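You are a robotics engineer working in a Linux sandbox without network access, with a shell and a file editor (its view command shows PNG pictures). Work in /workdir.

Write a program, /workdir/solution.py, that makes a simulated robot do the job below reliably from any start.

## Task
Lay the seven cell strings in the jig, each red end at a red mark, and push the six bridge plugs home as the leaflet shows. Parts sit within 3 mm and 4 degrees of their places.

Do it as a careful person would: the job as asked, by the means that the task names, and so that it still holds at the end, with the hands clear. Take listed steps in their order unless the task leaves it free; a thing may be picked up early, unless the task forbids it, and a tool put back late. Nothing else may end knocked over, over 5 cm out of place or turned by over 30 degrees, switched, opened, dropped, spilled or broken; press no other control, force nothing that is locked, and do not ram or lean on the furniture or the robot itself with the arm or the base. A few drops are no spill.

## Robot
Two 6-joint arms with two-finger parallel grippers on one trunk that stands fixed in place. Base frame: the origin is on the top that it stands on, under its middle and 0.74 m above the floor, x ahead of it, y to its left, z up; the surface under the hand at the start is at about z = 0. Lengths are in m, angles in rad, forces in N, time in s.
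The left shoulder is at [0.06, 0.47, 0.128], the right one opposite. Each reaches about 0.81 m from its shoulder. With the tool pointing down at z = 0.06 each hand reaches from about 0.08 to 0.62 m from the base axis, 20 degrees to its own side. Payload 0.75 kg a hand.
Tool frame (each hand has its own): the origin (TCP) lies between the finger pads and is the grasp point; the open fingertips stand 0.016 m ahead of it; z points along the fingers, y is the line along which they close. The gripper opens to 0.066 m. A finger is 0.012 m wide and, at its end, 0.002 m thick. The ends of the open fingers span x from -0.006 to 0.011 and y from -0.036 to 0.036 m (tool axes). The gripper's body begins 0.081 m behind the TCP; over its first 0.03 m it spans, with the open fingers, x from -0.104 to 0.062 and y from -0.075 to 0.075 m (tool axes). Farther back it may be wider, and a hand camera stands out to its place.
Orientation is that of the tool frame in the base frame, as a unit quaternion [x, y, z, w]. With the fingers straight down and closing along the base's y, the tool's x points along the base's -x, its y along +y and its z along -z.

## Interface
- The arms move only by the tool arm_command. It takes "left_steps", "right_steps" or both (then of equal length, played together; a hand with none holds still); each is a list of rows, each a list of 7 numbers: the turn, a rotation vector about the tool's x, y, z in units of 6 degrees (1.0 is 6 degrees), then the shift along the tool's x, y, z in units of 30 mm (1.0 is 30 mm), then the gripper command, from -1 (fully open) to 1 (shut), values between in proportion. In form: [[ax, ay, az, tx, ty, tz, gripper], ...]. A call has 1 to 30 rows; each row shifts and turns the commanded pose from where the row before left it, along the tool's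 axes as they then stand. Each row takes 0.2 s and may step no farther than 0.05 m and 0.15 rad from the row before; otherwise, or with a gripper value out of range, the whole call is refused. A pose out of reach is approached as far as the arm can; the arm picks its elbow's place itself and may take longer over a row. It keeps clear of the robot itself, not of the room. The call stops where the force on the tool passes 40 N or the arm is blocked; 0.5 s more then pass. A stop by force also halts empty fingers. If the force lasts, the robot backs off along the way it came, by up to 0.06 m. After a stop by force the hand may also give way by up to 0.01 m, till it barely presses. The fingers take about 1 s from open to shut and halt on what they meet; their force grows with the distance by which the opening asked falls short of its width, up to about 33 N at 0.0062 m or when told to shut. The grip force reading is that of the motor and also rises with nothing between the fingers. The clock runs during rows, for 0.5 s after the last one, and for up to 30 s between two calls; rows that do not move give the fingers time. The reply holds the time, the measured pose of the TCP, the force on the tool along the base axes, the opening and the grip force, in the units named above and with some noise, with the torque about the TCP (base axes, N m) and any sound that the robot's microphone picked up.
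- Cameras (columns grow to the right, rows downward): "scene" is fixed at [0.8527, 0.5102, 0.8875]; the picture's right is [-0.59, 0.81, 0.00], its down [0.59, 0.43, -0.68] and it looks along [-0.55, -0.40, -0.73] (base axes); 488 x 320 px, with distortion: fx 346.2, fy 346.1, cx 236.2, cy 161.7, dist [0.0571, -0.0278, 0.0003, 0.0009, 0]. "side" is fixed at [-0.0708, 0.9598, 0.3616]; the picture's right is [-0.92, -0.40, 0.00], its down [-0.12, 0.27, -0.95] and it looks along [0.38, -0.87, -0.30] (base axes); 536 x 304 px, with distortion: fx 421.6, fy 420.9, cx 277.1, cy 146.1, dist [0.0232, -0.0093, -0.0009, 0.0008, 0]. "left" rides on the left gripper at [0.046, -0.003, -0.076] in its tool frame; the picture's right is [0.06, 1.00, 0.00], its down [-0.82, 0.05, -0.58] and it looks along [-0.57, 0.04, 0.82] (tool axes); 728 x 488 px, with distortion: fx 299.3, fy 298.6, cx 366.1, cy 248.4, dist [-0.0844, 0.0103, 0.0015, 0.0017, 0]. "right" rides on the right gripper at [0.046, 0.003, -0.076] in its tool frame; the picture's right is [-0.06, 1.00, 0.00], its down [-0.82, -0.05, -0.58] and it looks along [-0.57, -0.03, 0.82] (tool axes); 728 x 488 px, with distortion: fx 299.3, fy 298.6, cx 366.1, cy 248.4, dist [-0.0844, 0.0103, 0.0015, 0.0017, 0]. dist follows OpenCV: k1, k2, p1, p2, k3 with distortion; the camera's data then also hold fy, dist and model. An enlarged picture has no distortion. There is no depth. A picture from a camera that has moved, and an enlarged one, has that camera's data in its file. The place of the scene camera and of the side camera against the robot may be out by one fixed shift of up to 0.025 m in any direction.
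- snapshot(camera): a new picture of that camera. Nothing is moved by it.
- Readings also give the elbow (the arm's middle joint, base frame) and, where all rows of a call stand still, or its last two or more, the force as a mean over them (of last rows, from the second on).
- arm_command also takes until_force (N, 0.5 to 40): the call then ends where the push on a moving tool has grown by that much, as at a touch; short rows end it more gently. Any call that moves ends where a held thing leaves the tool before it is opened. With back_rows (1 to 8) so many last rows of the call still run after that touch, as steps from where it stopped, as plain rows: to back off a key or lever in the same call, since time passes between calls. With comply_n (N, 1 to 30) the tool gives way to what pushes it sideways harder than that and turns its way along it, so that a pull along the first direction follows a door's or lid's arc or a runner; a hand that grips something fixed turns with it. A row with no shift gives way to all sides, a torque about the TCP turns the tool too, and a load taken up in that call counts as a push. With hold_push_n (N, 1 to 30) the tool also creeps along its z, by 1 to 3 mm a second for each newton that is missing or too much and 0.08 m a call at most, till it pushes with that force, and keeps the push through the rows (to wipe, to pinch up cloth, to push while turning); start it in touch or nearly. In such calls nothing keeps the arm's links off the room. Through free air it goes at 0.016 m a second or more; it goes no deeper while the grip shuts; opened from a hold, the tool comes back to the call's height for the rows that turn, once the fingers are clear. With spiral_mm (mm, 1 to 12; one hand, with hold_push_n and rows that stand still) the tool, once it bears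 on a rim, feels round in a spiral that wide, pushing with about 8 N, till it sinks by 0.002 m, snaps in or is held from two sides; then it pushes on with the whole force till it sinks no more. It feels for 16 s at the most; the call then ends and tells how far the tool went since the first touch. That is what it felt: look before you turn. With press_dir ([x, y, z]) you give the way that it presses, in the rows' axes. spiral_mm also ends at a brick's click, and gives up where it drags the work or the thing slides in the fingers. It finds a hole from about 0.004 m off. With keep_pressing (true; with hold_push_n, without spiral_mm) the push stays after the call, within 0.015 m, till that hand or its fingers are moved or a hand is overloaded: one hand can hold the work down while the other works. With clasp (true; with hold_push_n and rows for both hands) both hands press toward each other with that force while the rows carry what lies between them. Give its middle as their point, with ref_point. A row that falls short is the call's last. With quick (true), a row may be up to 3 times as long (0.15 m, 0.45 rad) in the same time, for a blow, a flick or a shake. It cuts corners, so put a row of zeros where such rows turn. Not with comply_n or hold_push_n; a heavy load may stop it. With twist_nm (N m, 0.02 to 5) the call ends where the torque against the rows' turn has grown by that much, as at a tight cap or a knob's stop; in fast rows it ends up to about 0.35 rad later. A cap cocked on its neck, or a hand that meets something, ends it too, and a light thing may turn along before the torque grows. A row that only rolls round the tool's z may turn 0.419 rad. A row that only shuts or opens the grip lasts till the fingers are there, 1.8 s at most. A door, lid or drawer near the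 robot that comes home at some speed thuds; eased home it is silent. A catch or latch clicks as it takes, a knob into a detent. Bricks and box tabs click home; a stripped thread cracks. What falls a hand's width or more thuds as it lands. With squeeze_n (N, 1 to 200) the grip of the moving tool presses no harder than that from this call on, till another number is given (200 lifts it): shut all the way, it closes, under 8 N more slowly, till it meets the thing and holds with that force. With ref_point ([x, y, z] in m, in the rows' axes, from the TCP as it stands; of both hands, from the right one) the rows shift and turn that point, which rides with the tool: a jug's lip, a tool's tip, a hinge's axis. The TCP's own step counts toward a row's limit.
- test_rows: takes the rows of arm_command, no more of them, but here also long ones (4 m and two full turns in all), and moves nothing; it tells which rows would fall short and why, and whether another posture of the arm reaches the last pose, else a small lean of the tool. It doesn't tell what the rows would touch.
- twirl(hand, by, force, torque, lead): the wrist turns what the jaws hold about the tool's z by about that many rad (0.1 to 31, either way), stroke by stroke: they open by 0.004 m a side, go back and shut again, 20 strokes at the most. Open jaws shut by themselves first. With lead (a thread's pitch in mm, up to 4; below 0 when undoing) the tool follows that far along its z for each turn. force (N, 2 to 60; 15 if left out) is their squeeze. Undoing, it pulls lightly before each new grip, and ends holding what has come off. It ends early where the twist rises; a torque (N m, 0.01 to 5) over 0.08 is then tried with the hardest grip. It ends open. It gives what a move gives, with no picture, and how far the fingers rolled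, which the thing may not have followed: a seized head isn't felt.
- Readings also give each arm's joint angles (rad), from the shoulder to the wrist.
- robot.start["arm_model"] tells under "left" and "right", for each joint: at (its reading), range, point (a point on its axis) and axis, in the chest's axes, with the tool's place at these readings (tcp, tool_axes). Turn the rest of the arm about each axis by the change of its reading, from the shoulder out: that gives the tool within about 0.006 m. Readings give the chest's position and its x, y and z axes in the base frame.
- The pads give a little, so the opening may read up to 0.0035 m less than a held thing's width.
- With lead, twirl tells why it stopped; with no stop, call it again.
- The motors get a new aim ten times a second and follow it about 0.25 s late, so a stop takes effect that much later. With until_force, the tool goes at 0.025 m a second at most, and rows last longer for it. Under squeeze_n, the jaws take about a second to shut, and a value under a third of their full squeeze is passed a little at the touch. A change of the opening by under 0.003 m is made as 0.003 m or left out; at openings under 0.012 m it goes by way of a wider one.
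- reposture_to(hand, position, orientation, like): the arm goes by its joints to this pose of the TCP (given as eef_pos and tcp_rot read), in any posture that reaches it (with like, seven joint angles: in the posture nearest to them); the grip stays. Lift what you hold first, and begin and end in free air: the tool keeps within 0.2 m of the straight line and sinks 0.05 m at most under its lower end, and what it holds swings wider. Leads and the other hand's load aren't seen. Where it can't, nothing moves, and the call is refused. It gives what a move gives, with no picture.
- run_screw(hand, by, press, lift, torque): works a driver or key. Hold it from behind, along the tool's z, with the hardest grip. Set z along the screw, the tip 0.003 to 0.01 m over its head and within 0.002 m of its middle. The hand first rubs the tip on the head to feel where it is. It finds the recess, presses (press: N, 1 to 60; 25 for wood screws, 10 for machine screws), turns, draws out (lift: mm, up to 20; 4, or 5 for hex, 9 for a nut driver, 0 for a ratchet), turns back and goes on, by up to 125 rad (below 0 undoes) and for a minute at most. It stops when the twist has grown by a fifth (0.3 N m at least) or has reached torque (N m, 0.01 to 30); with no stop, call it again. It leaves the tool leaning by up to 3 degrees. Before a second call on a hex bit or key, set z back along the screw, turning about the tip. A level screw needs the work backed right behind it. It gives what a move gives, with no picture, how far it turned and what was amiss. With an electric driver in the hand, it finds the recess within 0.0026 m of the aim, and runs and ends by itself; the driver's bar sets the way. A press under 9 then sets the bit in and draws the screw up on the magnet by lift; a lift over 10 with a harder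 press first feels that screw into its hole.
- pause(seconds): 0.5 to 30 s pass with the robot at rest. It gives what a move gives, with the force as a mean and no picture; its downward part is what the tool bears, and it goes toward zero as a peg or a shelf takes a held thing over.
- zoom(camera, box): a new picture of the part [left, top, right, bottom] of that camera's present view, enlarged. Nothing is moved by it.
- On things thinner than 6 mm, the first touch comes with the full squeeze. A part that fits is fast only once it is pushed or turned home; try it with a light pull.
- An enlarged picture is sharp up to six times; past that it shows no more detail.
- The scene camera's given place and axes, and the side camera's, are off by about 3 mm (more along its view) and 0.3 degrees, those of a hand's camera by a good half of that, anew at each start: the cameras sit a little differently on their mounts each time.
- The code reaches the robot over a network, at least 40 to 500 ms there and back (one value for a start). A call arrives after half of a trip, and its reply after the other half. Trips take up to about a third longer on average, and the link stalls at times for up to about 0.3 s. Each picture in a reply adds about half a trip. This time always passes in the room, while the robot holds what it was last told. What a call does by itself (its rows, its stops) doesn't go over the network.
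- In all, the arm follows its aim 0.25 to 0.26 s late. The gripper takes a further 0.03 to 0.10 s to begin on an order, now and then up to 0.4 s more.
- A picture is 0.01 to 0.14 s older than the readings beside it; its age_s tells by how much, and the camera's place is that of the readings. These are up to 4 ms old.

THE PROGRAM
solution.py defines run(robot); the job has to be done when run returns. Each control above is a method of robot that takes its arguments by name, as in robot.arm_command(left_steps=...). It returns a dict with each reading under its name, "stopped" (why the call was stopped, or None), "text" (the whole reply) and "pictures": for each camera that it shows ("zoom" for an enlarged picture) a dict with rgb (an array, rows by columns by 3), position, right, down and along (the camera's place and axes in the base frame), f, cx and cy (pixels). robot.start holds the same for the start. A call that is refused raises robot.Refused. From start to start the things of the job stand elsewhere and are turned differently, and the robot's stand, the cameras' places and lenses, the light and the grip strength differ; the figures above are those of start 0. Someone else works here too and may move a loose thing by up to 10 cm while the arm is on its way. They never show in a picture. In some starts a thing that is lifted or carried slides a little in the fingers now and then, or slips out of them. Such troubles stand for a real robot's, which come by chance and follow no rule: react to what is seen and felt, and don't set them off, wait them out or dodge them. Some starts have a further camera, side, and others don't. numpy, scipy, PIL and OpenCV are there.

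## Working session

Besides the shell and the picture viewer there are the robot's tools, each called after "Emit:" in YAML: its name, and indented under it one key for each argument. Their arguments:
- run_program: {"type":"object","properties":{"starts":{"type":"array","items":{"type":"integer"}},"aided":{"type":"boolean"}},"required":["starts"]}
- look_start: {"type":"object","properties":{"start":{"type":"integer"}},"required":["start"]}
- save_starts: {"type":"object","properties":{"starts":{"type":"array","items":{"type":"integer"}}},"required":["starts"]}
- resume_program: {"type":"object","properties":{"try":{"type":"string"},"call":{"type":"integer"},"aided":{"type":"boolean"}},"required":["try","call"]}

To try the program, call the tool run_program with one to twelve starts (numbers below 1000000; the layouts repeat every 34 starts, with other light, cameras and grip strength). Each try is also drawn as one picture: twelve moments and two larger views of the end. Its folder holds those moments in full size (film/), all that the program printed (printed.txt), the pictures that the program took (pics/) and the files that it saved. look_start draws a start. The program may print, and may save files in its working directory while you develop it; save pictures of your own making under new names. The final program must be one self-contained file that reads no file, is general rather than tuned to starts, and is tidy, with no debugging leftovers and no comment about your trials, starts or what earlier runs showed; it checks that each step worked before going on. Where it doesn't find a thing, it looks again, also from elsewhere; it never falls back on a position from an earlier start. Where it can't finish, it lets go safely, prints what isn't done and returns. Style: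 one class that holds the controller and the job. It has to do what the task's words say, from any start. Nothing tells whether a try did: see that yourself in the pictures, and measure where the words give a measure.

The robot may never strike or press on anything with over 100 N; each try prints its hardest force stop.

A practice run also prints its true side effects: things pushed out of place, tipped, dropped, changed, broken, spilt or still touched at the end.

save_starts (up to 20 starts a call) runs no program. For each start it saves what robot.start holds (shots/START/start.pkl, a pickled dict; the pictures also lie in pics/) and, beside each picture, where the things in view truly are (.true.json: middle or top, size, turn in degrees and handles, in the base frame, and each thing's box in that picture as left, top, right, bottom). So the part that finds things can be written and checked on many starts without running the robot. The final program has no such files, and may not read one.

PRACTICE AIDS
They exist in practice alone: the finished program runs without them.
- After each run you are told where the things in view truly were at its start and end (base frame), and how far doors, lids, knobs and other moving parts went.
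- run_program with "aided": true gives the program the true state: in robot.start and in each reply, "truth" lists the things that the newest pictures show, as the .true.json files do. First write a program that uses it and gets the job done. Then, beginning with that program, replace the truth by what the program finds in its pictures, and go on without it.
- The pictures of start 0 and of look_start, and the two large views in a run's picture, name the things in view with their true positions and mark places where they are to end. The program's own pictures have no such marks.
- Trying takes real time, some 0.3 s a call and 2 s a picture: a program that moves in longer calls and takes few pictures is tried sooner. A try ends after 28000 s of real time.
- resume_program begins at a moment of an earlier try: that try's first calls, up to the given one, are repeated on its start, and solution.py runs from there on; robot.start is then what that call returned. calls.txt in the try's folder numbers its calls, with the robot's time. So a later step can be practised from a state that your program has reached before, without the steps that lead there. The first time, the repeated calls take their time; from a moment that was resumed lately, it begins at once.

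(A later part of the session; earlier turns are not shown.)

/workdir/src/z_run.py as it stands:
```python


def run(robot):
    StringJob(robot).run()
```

```bash
cd /workdir && ls && cat build.sh && wc -l src/*.py dev/*.py && cat src/a_geom.py
```

```text
ba.pkl
base.py
build.sh
dev
ed.py
jigfit.pkl
job.py
kin.py
m1.py
m2.py
m3.py
m4.py
m5.py
m6.py
mont.py
off.py
pics
runs
shots
solution.py
src
start0
sub.py
t_a.py
t_cmp.py
t_k.py
t_k2.py
t_model.py
t_plan.py
t_play.py
t_play2.py
t_plug.py
t_str.py
t_tau.py
t_wall.py
truth.py
v
#!/bin/bash
# usage: build.sh [dev tail]   -> solution.py
cd /workdir
cat src/[a-y]_*.py > job.py
if [ -n "$1" ]; then cat job.py dev/common.py dev/$1.py > solution.py; else cat job.py src/z_run.py > solution.py; fi
python3 -c "import ast;ast.parse(open('solution.py').read())"
   499 src/a_geom.py
   315 src/b_ctrl.py
   209 src/c_find.py
   210 src/d_plan.py
   202 src/e_work.py
    93 src/f_job.py
     4 src/z_run.py
    35 dev/common.py
    21 dev/e1.py
    29 dev/e2.py
    23 dev/e3.py
    19 dev/e4.py
    25 dev/e5.py
    32 dev/e6.py
    42 dev/e7.py
    13 dev/e9.py
    21 dev/p1.py
    20 dev/p2.py
    22 dev/p3.py
    54 dev/p4.py
    15 dev/p5.py
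    14 dev/s1.py
    57 dev/trace.py
  1974 total
"""Lays seven cell strings in the jig and pushes the six bridge plugs home.

Everything is found with the hand cameras, by fitting edge models of the parts to the pictures. Views of the jig
also calibrate the arms. Grasps and paths are chosen against a box model of what has been seen.
"""
from itertools import product
from types import SimpleNamespace

import cv2
import numpy as np
from scipy import ndimage
from scipy.optimize import least_squares
from scipy.spatial import ConvexHull
from scipy.spatial.transform import Rotation

MM = 0.001
DEG = np.pi / 180
X, Y, Z = np.eye(3)
NIL = np.zeros(3)
SIGNS = (1, -1)
inv = np.linalg.inv
norm = np.linalg.norm

# The arm: links, the six joints among the seven readings, and the joint ranges that plans may use.
UPPER_ARM = np.array([0.0595, 0, 0.3])
FOREARM = 0.3
HAND = 0.2
JOINTS = [0, 1, 3, 4, 5, 6]
JOINT_LOW = np.array([-2.6, -1.5, 0.5, -2.4, 0.35, -2.95])
JOINT_HIGH = np.array([2.6, 1.15, 2.95, 2.4, 2.1, 2.95])
OPEN = 0.066
TIP = np.array([0.0035, 0, 0.016])

# The jig. Its frame lies in the middle of the rails' top, x along the lanes.
RAIL_HEIGHT = 0.023
RAIL_X = 0.104
LANE_PITCH = 0.045
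LANE_DEPTH = 0.005
PIN_Y = 0.0095
CUBE_X = 0.075

# The parts: how many there are, how wide they are where the fingers take them, and the plug's depths.
COUNT = {'string': 7, 'plug': 6}
WIDTH = {'string': 0.018, 'plug': 0.03}
PIN_LENGTH = 0.015
LOOSE = 0.0035
HOLDER_HEIGHT = 0.022
HOVER = 0.035


# ---------------------------------------------------------------- geometry

def unit(v):
    return v / np.maximum(norm(v, axis=-1, keepdims=True), 1e-12)


def pose(shift=NIL, turn=NIL):
    """Pose matrices from shifts and rotation vectors."""
    shift, turn = np.broadcast_arrays(np.asarray(shift, float), np.asarray(turn, float))
    out = np.zeros(shift.shape[:-1] + (4, 4))
    out[..., :3, :3] = Rotation.from_rotvec(turn.reshape(-1, 3).copy()).as_matrix().reshape(shift.shape + (3,))
    out[..., :3, 3] = shift
    out[..., 3, 3] = 1
    return out


def spin(axis, angle):
    return pose(NIL, np.multiply.outer(angle, axis))


def twist(frame):
    """Shift and rotation vector of poses, as six numbers each."""
    turn = Rotation.from_matrix(frame[..., :3, :3].reshape(-1, 3, 3)).as_rotvec()
    return np.concatenate([frame[..., :3, 3], turn.reshape(frame.shape[:-2] + (3,))], -1)


def untwist(six):
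    return pose(six[..., :3], six[..., 3:])


def apply(frame, points):
    return np.asarray(points) @ np.swapaxes(frame[..., :3, :3], -1, -2) + (
        frame[:3, 3] if frame.ndim == 2 else frame[..., None, :3, 3])


def spread(frame, sigma):
    """Covariance of a pose that is uncertain by sigma (shifts, turns) along the axes of the given frame."""
    carry = np.kron(np.eye(2), frame[:3, :3])
    carry[:3, 3:] = np.cross(frame[:3, 3], frame[:3, :3].T).T
    return carry @ np.diag(np.square(sigma)) @ carry.T


def raised(frame, height):
    return pose(height * Z) @ frame


def heading(frame):
    return np.arctan2(frame[1, 0], frame[0, 0])


def downward(position, yaw=0.0, lean=0.0):
    """Tool pose with the fingers down and the camera looking along yaw; lean swings the fingers that way."""
    return pose(position, yaw * Z) @ spin(Y, np.pi - lean)


def links(shoulder, q):
    """Elbow positions and tool poses for joint angles q."""
    upper = spin(Z, q[..., 0]) @ spin(Y, q[..., 1])
    fore = upper @ spin(Y, q[..., 2])
    tool = fore @ spin(Z, q[..., 3]) @ spin(Y, q[..., 4]) @ spin(Z, q[..., 5])
    elbow = shoulder + upper[..., :3, :3] @ UPPER_ARM
    tool[..., :3, 3] = elbow + FOREARM * fore[..., :3, 2] + HAND * tool[..., :3, 2]
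    return elbow, tool


def joints_for(shoulder, tool, least_bend=0.2):
    """Joint angles for tool poses. A wrist that is out of reach is drawn in level."""
    wrist = tool[..., :3, 3] - HAND * tool[..., :3, 2] - shoulder
    upper, offset = norm(UPPER_ARM), np.arctan2(UPPER_ARM[0], UPPER_ARM[2])
    longest = upper ** 2 + FOREARM ** 2 + 2 * upper * FOREARM * np.cos(least_bend - offset)
    height = wrist[..., 2]
    radius = np.minimum(np.hypot(wrist[..., 0], wrist[..., 1]), np.sqrt(np.maximum(longest - height ** 2, 0)))
    bend = np.arccos(np.clip((radius ** 2 + height ** 2 - upper ** 2 - FOREARM ** 2) / (2 * upper * FOREARM), -1, 1))
    waist = np.arctan2(wrist[..., 1], wrist[..., 0])
    lift = np.arctan2(radius, height) - np.arctan2(FOREARM * np.sin(bend), upper + FOREARM * np.cos(bend)) - offset
    m = spin(Y, -(lift + bend + offset)) @ spin(Z, -waist) @ tool
    return np.stack([waist, lift, bend + offset, np.arctan2(m[..., 1, 2], m[..., 0, 2]),
                     np.arccos(m[..., 2, 2].clip(-1, 1)), np.arctan2(m[..., 2, 1], -m[..., 2, 0])], -1)


def grid(xs, ys, zs, radius=0.0):
    """Balls (x, y, z, radius) on a grid that is given in millimetres."""
    return np.array([[x, y, z, radius] for x, y, z in product(xs, ys, zs)]) * MM


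def finger_points(width, margin=0.0):
    """Outline of each of the two wedge-shaped fingers in the tool frame."""
    depth = np.array([0, 3, 7, 12, 18, 26, 36, 50, 66, 90]) * MM
    back, front = -0.0013 - 0.33 * depth - margin, 0.0083 + 0.3 * depth + margin
    inner = np.full_like(depth, width / 2 - margin)
    outer = width / 2 + 0.0022 + np.minimum(0.41 * depth, 0.012 + 0.14 * depth) + margin
    z = TIP[2] - depth + margin
    one = np.concatenate([np.c_[x, y, z] for x in (back, (back + front) / 2, front) for y in (inner, outer)])
    return [one * [1, side, 1] for side in SIGNS]


def box_faces(half):
    return np.c_[np.r_[np.eye(3), -np.eye(3)], -np.r_[half, half]]


# ---------------------------------------------------------------- edge models
# A row is one sample of an edge: point, tangent, outward direction, normals of the faces before and behind it,
# weights of the picture's channels (red, green, blue, yellowness) that rise outward, and the rounding radius.

ANY = np.zeros(4)
DARK = np.array([0, 0.5, 0.5, 0])
BLUE = np.array([1, 0, 0, 0])
GOLD = np.array([0, 0, 1, 0])
YELLOW = np.array([0, 0, 0, -1])


def line(a, b, count, out, colour, front=NIL, back=NIL, radius=0.0, inset=0.15):
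    a, b = np.array(a, float), np.array(b, float)
    steps = np.linspace(inset, 1 - inset, count) if count > 1 else [0.5] * count
    return [np.r_[a + k * (b - a), unit(b - a), out, front, back, colour, radius] for k in steps]


def patch(centre, a, b, colour, counts):
    """Border of an upward rectangle with half sides a and b."""
    return [row for u, v, count in ((a, b, counts[0]), (b, a, counts[1])) for s in SIGNS
            for row in line(centre + s * u - v, centre + s * u + v, count, unit(s * u), colour, Z, -Z, inset=0.2)]


def ring(centre, radius, colour, count=10):
    rays = spin(Z, np.arange(count) * 2 * np.pi / count)[:, :3, 0]
    return [np.r_[centre + radius * u, np.cross(Z, u), u, Z, -Z, colour, 0] for u in rays]


def outline(centre, half, radius, colour, counts, bottom=True):
    """Silhouette of a box with rounded edges; counts are the samples on an edge along each axis."""
    rows, axes, core = [], np.eye(3), np.array(half) - radius
    for i, s, t in product(range(3), SIGNS, SIGNS):
        n1, n2 = s * axes[i - 1], t * axes[i - 2]
        middle = centre + (n1 + n2) * core
        if bottom or (n1 + n2)[2] >= 0:
            for front, back in ((n1, n2), (n2, n1)):
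                rows += line(middle - axes[i] * core, middle + axes[i] * core, counts[i], n1 + n2, colour, front,
                             back, radius, 0.12)
    return rows


def lane_y(lane):
    return (lane - 3) * LANE_PITCH


def red_side(lane):
    return 1 if lane % 2 else -1


def socket_centres():
    """Middles of the socket pairs, those of the far rail first."""
    return [np.array([side * RAIL_X, lane_y(2 * k + 1 + side / 2), 0]) for side in SIGNS for k in range(3)]


def jig_edges():
    rows = []
    for side, lane in product(SIGNS, range(7)):
        rows += patch(np.array([side * RAIL_X, lane_y(lane), 0]), 0.009 * X, 0.006 * Y, DARK, (3, 4))
    for centre, side in product(socket_centres(), SIGNS):
        rows += ring(centre + side * PIN_Y * Y, 0.0045, GOLD)
    return np.array(rows)


def string_edges():
    """Frame: middle of the board's underside, x toward the red end."""
    rows = outline(0.0015 * Z, (0.085, 0.02, 0.0015), 0.001, -BLUE, (10, 7, 0))
    for cell in range(4):
        rows += patch(np.array([(cell - 1.5) * 0.0327, 0, 0.003]), 0.0155 * X, 0.0184 * Y, BLUE, (5, 4))
    for end in SIGNS:
        top = np.array([end * CUBE_X, 0, 0.021])
        rows += outline(top - 0.009 * Z, (0.0081, 0.009, 0.009), 0.002, ANY, (3, 3, 3), bottom=False)
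        for (u, v), s in product([(Y, X), (X, Y)][:2 if end > 0 else 1], SIGNS):
            u, v = s * 0.0051 * u, 0.00127 * v
            rows += line(top + u - v, top + u + v, 1, unit(u), -DARK, Z, -Z)
            for t in SIGNS:
                rows += line(top + 0.4 * u + t * v, top + u + t * v, 2, unit(t * v), -DARK, Z, -Z, inset=0.25)
    return np.array(rows)


def plug_edges():
    """Frame: middle of the body's underside, y from pin to pin, the pins along -z."""
    rows = outline(0.012 * Z, (0.00585, 0.015, 0.0121), 0.0022, YELLOW, (4, 11, 9))
    rows += patch(0.0242 * Z, 0.00125 * X, 0.00965 * Y, BLUE, (6, 1))
    for side in SIGNS:
        root, end, tip = (np.array([0, side * PIN_Y, -depth]) for depth in (0.001, 0.0125, 0.0141))
        rows += line(root, end, 5, NIL, ANY, radius=0.00195) + line(end, root, 5, NIL, ANY, radius=0.00195)
        for u in (X, Y):
            rows += line(tip - u * MM, tip + u * MM, 1, -Z, ANY, radius=0.0007)
    return np.array(rows)


def finger_edges(width):
    rows = []
    for side in SIGNS:
        m = np.array([1, side, 1])
        front, back = np.array([0.0083, width / 2, TIP[2]]), np.array([-0.0013, width / 2, TIP[2]])
        outer = front + 0.0022 * Y
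        rows += line(front * m, back * m, 5, [0, -side, 0.3], DARK, inset=0.2)
        rows += line(back * m, (back + [-0.011, 0.003, -0.03]) * m, 10, [-0.3, -side, 0], DARK, inset=0.1)
        rows += line(outer * m, (outer + [0.0062, 0.0124, -0.03]) * m, 10, [1, 0, 0.3], DARK, inset=0.1)
    return np.array(rows)


def leaflet_edges():
    """Frame: middle of the sheet's foot, z up the sheet."""
    corners = np.array([[0, -0.21, 0], [0, 0.21, 0], [0, 0.21, 0.297], [0, -0.21, 0.297]])
    return np.array([row for a, b, out in zip(corners, np.roll(corners, -1, 0), (-Z, Y, Z, -Y))
                     for row in line(a, b, 24, out, -BLUE, inset=0.03)])


EDGES = {'jig': jig_edges(), 'string': string_edges(), 'plug': plug_edges(), 'leaflet': leaflet_edges(),
         'holder': np.array(outline(0.012 * Z, (0.09, 0.04, 0.01), 0.0005, -BLUE, (20, 10, 3)))}

# The boxes that each kind of thing is made of: centre and half size, in millimetres.
BOXES = {kind: np.array(boxes) * MM for kind, boxes in {
    'jig': [[0, 0, -14, 118, 166, 10], [0, 0, -21.5, 137, 166, 1.5],
            [102, 0, -11.5, 16, 166, 11.5], [-102, 0, -11.5, 16, 166, 11.5]],
    'string': [[0, 0, 1.5, 85, 20, 1.5], [75, 0, 12, 8, 9, 9], [-75, 0, 12, 8, 9, 9]],
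    'plug': [[0, 0, 12, 6, 15, 12], [0, 9.5, -7.5, 2, 2, 7.5], [0, -9.5, -7.5, 2, 2, 7.5]],
    'holder': [[0, 0, 11, 90, 40, 11]],
    'leaflet': [[30, 0, 148, 30, 210, 149], [90, 0, 128, 30, 210, 98], [148, 0, 105, 28, 210, 45]],
}.items()}
LEAFLET_LEAN = 0.467

# The ways in which a plug can rest (lying, upright, on its side, on its top), with the height of its body's middle.
PLUG_RESTS = [(spin(Y, np.pi / 2), 0.006), (pose(), 0.034), (spin(X, np.pi / 2), 0.015), (spin(X, np.pi), 0.012)]
TWINS = {'string': pose()[None], 'plug': spin(Z, np.array([0, np.pi]))}
MARKS = np.array([[red_side(lane) * RAIL_X, lane_y(lane), 0] for lane in range(7)])

# The cells of the map of the table.
CELL = 0.005
CELLS = np.stack(np.meshgrid(np.arange(0, 0.9, CELL), np.arange(-0.8, 0.8, CELL), [0.0], indexing='ij'), -1)[:, :, 0]


def corners(kind, frame, margin=0.0):
    signs = np.array(list(product(SIGNS, repeat=3)))
    return np.concatenate([apply(frame, box[:3] + (box[3:] + margin) * signs) for box in BOXES[kind]])


def string_grasps():
    """Tool poses in the string's frame, each with a cost: at either cube, best with the camera along the string."""
    return [(downward([end * CUBE_X, 0, 0.007], np.pi * ((end > 0) != outward), lean * DEG) @ pose(-TIP),
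             abs(lean) / 60 + 0.8 * outward)
            for end, outward, lean in product(SIGNS, (False, True), (0, 12, -12, 25, -25))]


def plug_grasps():
    """Tool poses in the plug's frame, each with a cost: across its width, best where the camera sees the pins."""
    out = []
    for lean in (0, 20, 35, 45, 50, 55, 70, 90, 110, 125, 140, -20, -35, -42, -60, -90, -115):
        beyond = np.sign(lean) * min(0.0047 - 0.0048 * abs(np.cos(lean * DEG)), 0.003 * abs(np.sin(lean * DEG)))
        for height in (0.011, 0.015) if 0 < lean < 60 else (0.012,):
            out.append((downward([beyond, 0, height], 0, lean * DEG) @ pose(-TIP),
                        min(abs(lean - 30), 40) / 100 + 0.5 * (-60 < lean <= 0) + 0.2 * (height > 0.012)))
    return out


GRASPS = {'string': string_grasps(), 'plug': plug_grasps()}

# Balls on the gripper's body (bar, camera, housing, wrist) and on the things that it carries.
HAND_BALLS = np.concatenate([
    grid((-22, 0, 22), range(-66, 67, 22), (-92, -110), 15),
    grid((36, 54), (-13, 13), (-80, -98), 12),
    grid(range(-94, -30, 20), (-13, 13), (-103, -122), 14),
    grid((0,), (0,), (-135, -165, -200), 45)])
CARRIED_BALLS = {
    'string': np.r_[grid(range(-84, 85, 12), (-19, 0, 19), (1,), 1), grid((-75, 75), (0,), (12,), 11)],
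    'plug': np.r_[grid((-4, 4), (-13, 0, 13), (2, 12, 22), 2), grid((0,), (-9.5, 9.5), (-7, -13), 2)]}


def box_distance(points, frame, half):
    beyond = abs((points - frame[:3, 3]) @ frame[:3, :3]) - half
    return norm(np.maximum(beyond, 0), axis=-1) + np.minimum(beyond.max(-1), 0)


def ball_clearance(centres, radii, boxes, most=0.03):
    """For each set of balls, the least gap to the boxes (frame, half size), as far as it is under most."""
    middle = centres.mean(1)
    extent = (norm(centres - middle[:, None], axis=2) + radii).max(1)
    gap = np.full(len(centres), most)
    for frame, half in boxes:
        near = np.flatnonzero(box_distance(middle, frame, half) - extent < gap)
        if len(near):
            gap[near] = np.minimum(gap[near], (box_distance(centres[near], frame, half) - radii).min(1))
    return gap


# ---------------------------------------------------------------- pictures

def camera_pose(picture):
    u, _, v = np.linalg.svd(np.stack([picture['right'], picture['down'], picture['along']], 1))
    out = pose(picture['position'])
    out[:3, :3] = u @ v
    return out


def project(view, points):
    """Pixels of points that are given in the camera's frame."""
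    depth = np.maximum(points[..., 2], 1e-4)
    x, y = (points[..., 0] / depth).clip(-2, 2), (points[..., 1] / depth).clip(-2, 2)
    k1, k2, p1, p2, k3 = view.dist
    r = x * x + y * y
    gain = 1 + r * (k1 + r * (k2 + r * k3))
    return np.stack([x * gain + 2 * p1 * x * y + p2 * (r + 2 * x * x),
                     y * gain + p1 * (r + 2 * y * y) + 2 * p2 * x * y], -1) * view.focal + view.centre


def cast(view, pixels, height):
    """Where the rays through pixels meet a level plane."""
    flat = ((np.asarray(pixels, float) - view.centre) / view.focal).reshape(-1, 1, 2)
    flat = cv2.undistortPointsIter(flat, np.eye(3), view.dist, None, None, (3, 30, 1e-9)).reshape(-1, 2)
    rays = np.c_[flat, np.ones(len(flat))] @ view.pose[:3, :3].T
    return view.pose[:3, 3] + rays * (height - view.pose[2, 3]) / np.minimum(rays[:, 2:], -1e-3)


def in_frame(view, points, border=5):
    pixels, size = project(view, points), np.array(view.image.shape[1::-1])
    return ((points[..., 2] > 0.02) & (norm(points[..., :2], axis=-1) < 1.7 * points[..., 2])
            & (pixels > border).all(-1) & (pixels < size - border).all(-1))


def hidden(points, solids):
    """Which points lie behind convex solids (frame, faces), all in the camera's frame."""
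    out = np.zeros(len(points), bool)
    ends = points - 0.0015 * unit(points)
    for frame, faces in solids:
        normals = faces[:, :3] @ frame[:3, :3].T
        slope = ends @ normals.T + 1e-15
        hit = (normals @ frame[:3, 3] - faces[:, 3]) / slope
        out |= np.where(slope < 0, hit, 0).max(1).clip(0) < np.where(slope > 0, hit, 1).min(1).clip(None, 1)
    return out


def sample(image, pixels):
    flat = pixels.reshape(len(pixels), -1, 2).astype(np.float32)
    return cv2.remap(image, flat, None, cv2.INTER_LINEAR).reshape(pixels.shape[:-1] + (-1,))


def contour(frame, edges):
    """Points of the edges as a camera at the origin sees them, and their outward normals."""
    points = apply(frame, edges[:, :3])
    out = unit(np.cross(edges[:, 3:6] @ frame[:3, :3].T, points))
    out *= np.where((out * (edges[:, 6:9] @ frame[:3, :3].T)).sum(1) < -1e-9, -1, 1)[:, None]
    return points + out * edges[:, 19:], out


def visible(view, frame, model, solids):
    """The edge samples of a model that neither the solids nor the model's own boxes hide."""
    edges, solids = model.edges, solids + [(frame @ pose(box[:3]), box_faces(box[3:])) for box in model.boxes]
    eye = inv(frame)[:3, 3] - edges[:, :3]
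    edges = edges[((edges[:, 9:12] * eye).sum(1) >= 0) & ((edges[:, 12:15] * eye).sum(1) <= 0)
                  & (abs((edges[:, 3:6] * unit(eye)).sum(1)) < 0.93)]
    edges = edges[in_frame(view, contour(frame, edges)[0])]
    return edges[~hidden(contour(frame, edges)[0], solids)]


def edge_pixels(view, frame, edges):
    points, out = contour(frame, edges)
    pixels = project(view, points)
    along = unit(project(view, points + 1e-4 * edges[:, 3:6] @ frame[:3, :3].T) - pixels)
    across = np.c_[along[:, 1], -along[:, 0]]
    across *= np.sign((across * (project(view, points + 1e-4 * out) - pixels)).sum(1))[:, None]
    return points, pixels, across


def edge_strength(gradient, colour):
    """The rise of the weighted channels; with no weights, any change, of hue more than of brightness."""
    change = 1.3 * gradient[..., :3] - 0.9 * gradient[..., :3].mean(-1, keepdims=True)
    return np.where(colour.any(-1), (gradient * colour).sum(-1), norm(change, axis=-1))


def find_edges(view, pixels, across, colour, reach):
    """Distance to the strongest matching edge across each sample, and whether there is one."""
    steps = np.arange(-reach - 2, reach + 2.1, 0.5)
    beside = np.array([-1.5, 0, 1.5])[:, None] * np.c_[-across[:, 1], across[:, 0]][:, None, None]
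    profile = sample(view.image, (pixels[:, None] + steps[:, None] * across[:, None])[:, :, None] + beside).mean(2)
    strength = edge_strength(2 * ndimage.gaussian_filter1d(profile, 2.0, axis=1, order=1), colour[:, None])
    best = strength[:, 4:-4].argmax(1) + 4
    a, b, c = (strength[np.arange(len(best)), best + k] for k in (-1, 0, 1))
    offset = steps[best] + 0.25 * np.clip((a - c) / np.minimum(a - 2 * b + c, -1e-6), -2, 2)
    return offset, (b > 2.5) & (b >= a) & (b >= c)


def best_shift(view, frame, edges, reach):
    """The shift of the whole model in the picture, up to reach pixels, that meets most edges, and its score."""
    step = max(2, int(np.ceil(reach / 12)))
    if step not in view.smoothed:
        view.smoothed[step] = cv2.GaussianBlur(view.image, (0, 0), 0.7 * step)
    smooth = view.smoothed[step]
    _, pixels, across = edge_pixels(view, frame, edges)
    shifts = step * np.mgrid[-12:13, -12:13].reshape(2, -1).T
    shifts = shifts[norm(shifts, axis=1) <= reach]
    at, half = pixels[:, None] + shifts, 0.5 * step * across[:, None]
    strength = edge_strength(sample(smooth, at + half) - sample(smooth, at - half), edges[:, None, 15:19])
    score = np.tanh(strength / 12).sum(0) / (len(edges) + 10)
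    return shifts[score.argmax()], score.max()


def fit_edges(view, frame, model, solids, covariance, search=0.0):
    """Refines a model's pose in the camera's frame; search is how far off (m) it may be across the picture.

    Gives the pose, the share and the number of the visible samples that match, and what the picture alone
    tells about the pose as an information matrix.
    """
    result = SimpleNamespace(frame=frame, share=0.0, count=0, seen=0, information=np.zeros((6, 6)))
    prior, precision, scale = frame, inv(covariance), (view.focal[0] / 300) ** 0.7
    for k, reach in enumerate(scale * np.array([5, 4, 3, 2, 1.5, 1.5])):
        if k in (0, 1, 4):
            seen = visible(view, frame, model, solids)
            if len(seen) < 12:
                return result
        points, pixels, across = edge_pixels(view, frame, seen)
        shift = np.zeros(2)
        if search and k == 0:
            shift = best_shift(view, frame, seen, search * view.focal[0] / points[:, 2].mean())[0]
        offset, found = find_edges(view, pixels + shift, across, seen[:, 15:19], reach)
        offset += across @ shift
        slope = ((project(view, points[:, None] + 1e-5 * frame[:3, :3].T) - pixels[:, None]) * across[:, None]).sum(2)
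        jacobian = np.c_[slope, np.cross(seen[:, :3], slope)] / 1e-5
        strayed, miss = twist(inv(prior) @ frame), offset - across @ shift
        for _ in range(4):
            weight = found / (1 + (3 * miss / reach) ** 2) / (0.7 * scale) ** 2
            information = jacobian.T @ (jacobian * weight[:, None])
            step = np.linalg.solve(information + precision, jacobian.T @ (weight * offset) - precision @ strayed)
            miss = offset - jacobian @ step
        frame = frame @ untwist(step)
    good = found & (abs(miss) < 0.8 * scale)
    return SimpleNamespace(frame=frame, share=good.mean(), count=good.sum(), seen=len(seen), information=information)


def colours(pixels):
    """Which pixels are red, yellow, teal (the table) and white, and how blue each is."""
    r, g, b, yellowness = np.moveaxis(pixels, -1, 0)
    total = r + g + b + 30
    return SimpleNamespace(
        red=((r - np.maximum(g, b)) / total > 0.1) & (g < 1.35 * b + 8), yellow=yellowness > 55,
        teal=((g - r) / total > 0.055) & ((b - g) / total < 0.04), blue=(b - g) / total,
        white=(abs(g - r) / total < 0.04) & (abs(b - g) / total < 0.06) & (total > 280))


def patch_middles(mask):
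    """The innermost pixels of the patches of a mask and their distances from the border, the widest first."""
    depth = ndimage.gaussian_filter(ndimage.distance_transform_edt(
        ndimage.binary_fill_holes(ndimage.binary_closing(mask))), 1.5)
    rows, columns = np.nonzero((depth == ndimage.maximum_filter(depth, 9)) & (depth > 1.2))
    order = np.argsort(-depth[rows, columns])
    return np.c_[columns, rows][order].astype(float), depth[rows, columns][order]
```

```bash
cd /workdir && cat src/b_ctrl.py
```

```text
class StringJob:
    """Controller of the two arms, and the job."""

    def __init__(self, robot):
        self.robot = robot
        self.reply = robot.start
        self.left, self.right = self.arms = [self.new_arm(name) for name in ('left', 'right')]
        self.things = []
        self.jig = None
        self.sightings = []
        self.failures = []
        self.set_goals()
        self.teal, self.white = np.zeros((2,) + CELLS.shape[:2], bool)
        self.wall = self.right.shoulder[1] - 0.1
        self.read(robot.start)
        for arm in self.arms:
            arm.aim = arm.q.copy()

    # ------------------------------------------------------------ moving

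    def new_arm(self, name):
        """An arm's state. Joint angles are signed so that both arms have the same kinematics.

        q is what the motors read and aim what they were told; offset turns q into the true angles, and bias is
        the sag that has been learnt at the present place.
        """
        start = self.robot.start
        side = 1 if name == 'left' else -1
        tool = pose(start[name + '_eef_pos'], Rotation.from_quat(start[name + '_tcp_rot']).as_rotvec())
        mount = inv(tool) @ camera_pose(start['pictures'][name])
        return SimpleNamespace(
            name=name, side=side, shoulder=np.array([0.06, side * 0.47, 0.128]),
            sign=np.array([-side, 1, 1, -side, 1, -side]), offset=np.zeros(6), read_mount=mount, mount=mount,
            bias=np.zeros(6), opening=OPEN, held=None, grip=None, lens=self.new_view(start['pictures'][name]))

    def other(self, arm):
        return self.left if arm is self.right else self.right

    def read(self, reply):
        self.reply = reply
        for arm in self.arms:
            arm.q = np.array(reply[arm.name + '_joint angles'])[JOINTS] * arm.sign
            arm.width = reply[arm.name + '_grip_width']
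            arm.force = np.array(reply[arm.name + '_force'])
            if arm.held and arm.width < 0.004:
                arm.held.pose, arm.held.lost = self.where(arm.held), True
                arm.held = None

    @staticmethod
    def tool(arm):
        """The true pose of the tool."""
        return links(arm.shoulder, arm.q + arm.offset)[1]

    def play_rows(self, arm, steps, **options):
        """Sends steps (shift and turn in the tool's axes) with the arm's present opening."""
        rows = np.c_[steps[:, 3:] / (6 * DEG), steps[:, :3] / 0.03, np.full(len(steps), 1 - 2 * arm.opening / OPEN)]
        self.read(self.robot.arm_command(**{arm.name + '_steps': rows.tolist()}, **options))
        return self.reply

    def send(self, arm, aims):
        """Plays joint aims, with rows put in where they lie far apart. Tells whether the arm came to their end."""
        aims = np.vstack([arm.aim, aims])
        parts = np.ceil(self.lengths(arm, aims) / 0.039).astype(int)
        aims = np.vstack([np.linspace(a, b, count + 1)[1:] for a, b, count in zip(aims, aims[1:], parts)])
        for first in range(0, len(aims), 30):
            frames = links(arm.shoulder, np.vstack([arm.aim, aims[first:first + 30]]))[1]
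            stopped = self.play_rows(arm, twist(inv(frames[:-1]) @ frames[1:]))['stopped']
            arm.aim = aims[first:first + 30][-1].copy()
            sag, friction = self.play(arm, arm.q)
            if stopped or (abs(arm.aim - arm.q - sag) - friction).max() > 0.04:
                self.resync(arm)
                return False
        return True

    def bear(self, arm, force, still_rows, shift=NIL, **options):
        """Pushes straight down with a force, then keeps it up along a level shift. Gives the robot's account."""
        axes = links(arm.shoulder, arm.aim)[1][:3, :3]
        count = int(np.ceil(norm(shift) / 0.005))
        steps = np.array([np.zeros(6)] * still_rows + [np.r_[shift @ axes / max(count, 1), NIL]] * count)
        text = self.play_rows(arm, steps, hold_push_n=force, press_dir=(-Z @ axes).tolist(), **options)['text']
        self.resync(arm)
        return text

    @staticmethod
    def lengths(arm, path):
        """The length of each step of a joint path in metres, with turns counted in."""
        frames = links(arm.shoulder, path)[1]
        steps = twist(inv(frames[:-1]) @ frames[1:])
        return np.max([norm(steps[:, :3], axis=1), 0.28 * norm(steps[:, 3:], axis=1),
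                       0.2 * abs(np.diff(path, axis=0)).max(1)], 0) + 1e-9

    def timed(self, arm, path, pace):
        """Spaces a joint path into rows of about pace metres that start and end gently."""
        length = np.r_[0, np.cumsum(self.lengths(arm, path))]
        count = int(length[-1] / pace) + 3
        speed = np.minimum(np.minimum(np.arange(count), np.arange(count)[::-1]) + 0.5, 2)
        at = np.cumsum(speed) / speed.sum() * length[-1]
        return np.stack([np.interp(at, length, path[:, j]) for j in range(6)], 1)

    def resync(self, arm):
        """Gives the arm an absolute aim where it stands; rows only ever shift the aim."""
        aim = arm.q + self.play(arm, arm.q)[0]
        frame = links(arm.shoulder, aim)[1]
        try:
            self.read(self.robot.reposture_to(
                hand=arm.name, position=frame[:3, 3].tolist(), like=np.insert(aim * arm.sign, 2, 0).tolist(),
                orientation=Rotation.from_matrix(frame[:3, :3]).as_quat().tolist()))
            arm.aim = aim
        except self.robot.Refused:
            arm.aim = arm.q.copy()

    @staticmethod
    def play(arm, q):
        """By how much the aim has to lead each joint against its sag, and by how much more against its friction."""
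        radius = norm(UPPER_ARM) * np.sin(q[..., 1:2] + 0.2) + FOREARM * np.sin(q[..., 1:2] + q[..., 2:3])
        shoulder = np.eye(6)[1] * radius
        return (arm.bias + np.array([0, 0, -10, 0, 1, 0]) * 0.001 - 0.039 * shoulder,
                np.array([5.3, 1, 7, 2.5, 2.5, 5.5]) * 0.001 + 0.027 * shoulder)

    def travel(self, arm, legs, pace=0.03):
        """Runs along legs of true joint angles."""
        arm.bias *= 0.5
        path = np.vstack([self.timed(arm, leg - arm.offset, pace) for leg in legs])
        sag, friction = self.play(arm, path)
        return self.send(arm, path + sag + friction * np.tanh(np.diff(path, axis=0, prepend=arm.q[None]) / 0.003))

    def straight(self, arm, start, goal, count=12):
        """True joint angles along the straight line between two tool poses."""
        frames = start @ untwist(np.outer(np.linspace(0, 1, count), twist(inv(start) @ goal)))
        return np.unwrap(joints_for(arm.shoulder, frames), axis=0)

    def glide(self, arm, goal, pace=0.008, least=0.002):
        """A slow, straight move in which each joint's aim leads by that joint's play.

        Joints that would turn by less than least are left alone. What the others fall short by is learnt.
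        """
        path = self.timed(arm, self.straight(arm, self.tool(arm), goal) - arm.offset, pace)
        way = path[-1] - arm.q
        moving = abs(way) > least
        sag, friction = self.play(arm, path[-1])
        aims = np.where(moving, path + sag + np.sign(way) * friction, arm.aim)
        if not self.send(arm, np.vstack([aims, aims[-1]])):
            return False
        arm.short = moving * (path[-1] - arm.q)
        return True

    def shift(self, arm, way, pace=0.008):
        return self.glide(arm, pose(way) @ self.tool(arm), pace)

    def settle(self, arm, goal, tolerance=0.0008, tries=5, points=TIP):
        """Brings the tool to a pose in free air, if it can till the given points of it are within the tolerance."""
        def miss():
            way = apply(goal, points) - apply(self.tool(arm), points)
            return norm(way.reshape(-1, 3) * [1, 1, 0.5], axis=1).max()

        for _ in range(tries):
            if miss() < tolerance:
                break
            if not self.glide(arm, goal, least=np.array([1, 1.2, 1.5, 3, 3, 3]) * 0.001):
                return False
            arm.bias = (arm.bias + 0.55 * arm.short).clip(-0.02, 0.02)
        if miss() > 0.004:
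            arm.bias *= 0
            self.resync(arm)
        return miss() < 0.004

    def set_opening(self, arm, opening):
        arm.opening = opening
        return self.send(arm, np.tile(arm.aim, (3, 1)))

    # ------------------------------------------------------------ seeing

    @staticmethod
    def new_view(picture):
        rgb = picture['rgb'].astype(np.float32)
        r, g, b = cv2.split(rgb)
        yellowness = 300 * (np.minimum(r, 1.2 * g) - b) / (r + g + b + 30)
        return SimpleNamespace(image=np.dstack([rgb, yellowness]), dist=np.array(picture.get('dist', np.zeros(5))),
                               focal=np.array([picture['f'], picture.get('fy', picture['f'])]),
                               centre=np.array([picture['cx'], picture['cy']]), smoothed={})

    def look(self, arm, around=None):
        """A picture from the hand's camera; enlarged to take in the points around, if they are given."""
        if around is None:
            picture = self.robot.snapshot(camera=arm.name)['pictures'][arm.name]
        else:
            size = np.array(arm.lens.image.shape[1::-1])
            pixels = project(arm.lens, apply(inv(self.tool(arm) @ arm.mount), around))
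            half = size / 2 * np.clip((np.ptp(pixels, axis=0) / size).max(), 1 / 6, 0.95)
            middle = np.clip((pixels.min(0) + pixels.max(0)) / 2, half, size - half)
            box = np.r_[middle - half, middle + half].astype(int).tolist()
            picture = self.robot.zoom(camera=arm.name, box=box)['pictures']['zoom']
        view = self.new_view(picture)
        view.arm = arm
        view.q = joints_for(arm.shoulder, camera_pose(picture) @ inv(arm.read_mount))
        view.pose = links(arm.shoulder, view.q + arm.offset)[1] @ arm.mount
        view.fingers = [(inv(arm.mount), ConvexHull(p).equations) for p in finger_points(arm.width, 0.001)]
        return view

    def solids(self, view, subject=None):
        """What can hide an edge of the subject in a view, apart from itself, in the camera's frame."""
        found = list(view.fingers)
        for thing in self.things:
            if thing is not subject and not thing.lost:
                frame = inv(view.pose) @ self.where(thing)
                found += [(frame @ pose(box[:3]), box_faces(box[3:] + 0.0005)) for box in BOXES[thing.kind]]
        return found

    def model(self, thing, guess):
        """A thing's edges and the boxes by which it hides them; what an upright plug stands in hides its pins."""
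        boxes = list(BOXES[thing.kind] - np.repeat([0, 0.0008], 3))
        if thing.kind == 'plug' and guess[2, 2] > 0.9 and not any(arm.held is thing for arm in self.arms):
            boxes.append(np.array([0, 0, -0.0102, 0.02, 0.03, 0.01]))
        return SimpleNamespace(edges=EDGES[thing.kind], boxes=boxes)

    def where(self, thing):
        for arm in self.arms:
            if arm.held is thing:
                return self.tool(arm) @ arm.grip
        return thing.pose

    def fit(self, view, thing, guess, sigma, search=0.0, doubt=1.0):
        """Fits a thing from a guess that is uncertain by sigma along the base's axes; doubt scales the camera's."""
        frame = inv(view.pose) @ guess
        upright = inv(guess) @ pose(guess[:3, 3])
        covariance = spread(upright, sigma) + spread(inv(frame), doubt * np.repeat([0.002, 0.005], 3))
        result = fit_edges(view, frame, self.model(thing, guess), self.solids(view, thing), covariance, search)
        result.pose = view.pose @ result.frame
        return result

    # ------------------------------------------------------------ calibrating

    def find_fingertips(self, arm):
        """Corrects the camera's place on the hand by where it sees the open fingers."""
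        view = self.look(arm)
        covariance = np.diag(np.repeat([0.003, 0.0005], 3) ** 2)
        fingers = SimpleNamespace(edges=finger_edges(arm.width), boxes=[])
        result = fit_edges(view, inv(arm.mount), fingers, [], covariance, 0.006)
        if result.share > 0.6:
            arm.mount = inv(result.frame)
        return result.share > 0.6

    def find_jig(self, view):
        """Looks for the pattern of the red marks among the red patches of a view."""
        pixels = patch_middles(colours(view.image).red)[0][:30]
        if len(pixels) < 4:
            return None
        spots = cast(view, pixels, RAIL_HEIGHT)
        jig, best = SimpleNamespace(kind='jig'), None
        for a, b, lane in product(spots, spots, range(5)):
            way = b - a
            if abs(way[1] - 2 * LANE_PITCH) > 0.02 or abs(way[0]) > 0.04:
                continue
            guess = pose(a, np.arctan2(-way[0], way[1]) * Z) @ pose(-MARKS[lane])
            gaps = norm(apply(guess, MARKS)[:, None] - spots, axis=2)
            near = gaps.min(1) < 0.04
            if near.sum() < 4:
                continue
            frame, matched = inv(view.pose) @ guess, pixels[gaps.argmin(1)[near]]
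            nudge = least_squares(lambda x: np.r_[
                (project(view, apply(untwist(x) @ frame, MARKS[near])) - matched).ravel(), x[:3] / 0.02, x[3:] / 0.06],
                np.zeros(6), loss='soft_l1', x_scale=0.01).x
            result = self.fit(view, jig, view.pose @ untwist(nudge) @ frame, np.repeat([0.01, 0.05], 3))
            if result.share > 0.5 and result.count > (best.count if best else 90):
                best = result
        return best

    def calibrate(self, view, result):
        """Adds a sighting of the jig, and solves all sightings for the joints' offsets and the jig's place."""
        def jig_pose(x):
            return pose([x[12], x[13], RAIL_HEIGHT + x[15]], x[14] * Z)

        def misses(x):
            out = [x[:12] / 0.04, x[15:] / 0.002]
            for arm, offset in zip(self.arms, x[:12].reshape(2, 6)):
                own = [s for s in self.sightings if s.arm is arm]
                if own:
                    cameras = links(arm.shoulder, np.array([s.q for s in own]) + offset)[1] @ arm.mount
                    seen = cameras @ np.array([s.frame for s in own])
                    out += [s.weight @ miss for s, miss in zip(own, twist(inv(jig_pose(x)) @ seen))]
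            return np.concatenate(out)

        covariance = inv(result.information + 100 * np.eye(6)) + spread(inv(result.frame), np.repeat([0.0006, 0.0015], 3))
        self.sightings.append(SimpleNamespace(arm=view.arm, q=view.q, frame=result.frame,
                                              weight=np.linalg.cholesky(inv(covariance)).T))
        start = np.r_[self.left.offset, self.right.offset, self.jig.pose[:2, 3], heading(self.jig.pose), 0]
        x = least_squares(misses, start, loss='soft_l1', f_scale=2, x_scale=0.01, max_nfev=15).x
        self.left.offset, self.right.offset = x[:6], x[6:12]
        self.jig.pose = jig_pose(x)

    def learn_arm(self, arm):
        """Views the jig from several sides to calibrate an arm. Gives the views, or None if that failed."""
        self.park(self.other(arm))
        for x, y, z in ((0.19, 0.05, 0.2), (0.25, 0.1, 0.25), (0.16, 0.12, 0.17), (0.28, 0.0, 0.2)):
            self.go(arm, downward([x, arm.side * y, z]))
            self.find_fingertips(arm)
            views = [self.look(arm)]
            result = self.find_jig(views[0])
            if result:
                break
        else:
            return None
        self.jig = self.jig or self.add('jig', result.pose)
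        self.calibrate(views[0], result)
        for x, y, z, yaw, lean in ((-0.13, 0.12, 0.09, 0, 0), (-0.1, 0.2, 0.13, -45, 25), (0, 0.24, 0.12, -90, 0),
                                   (0.02, 0.08, 0.15, -160, 0), (-0.12, 0.04, 0.12, 20, -15)):
            self.go(arm, downward(apply(self.jig.pose, [x, arm.side * y, z]), arm.side * yaw * DEG, lean * DEG))
            views.append(self.look(arm))
            result = self.fit(views[-1], self.jig, self.jig.pose, np.full(6, 1e-4), 0.015, 4)
            if result.share > 0.5:
                self.calibrate(views[-1], result)
        for view in views:
            view.pose = links(arm.shoulder, view.q + arm.offset)[1] @ arm.mount
        return views if sum(s.arm is arm for s in self.sightings) > 2 else None
```

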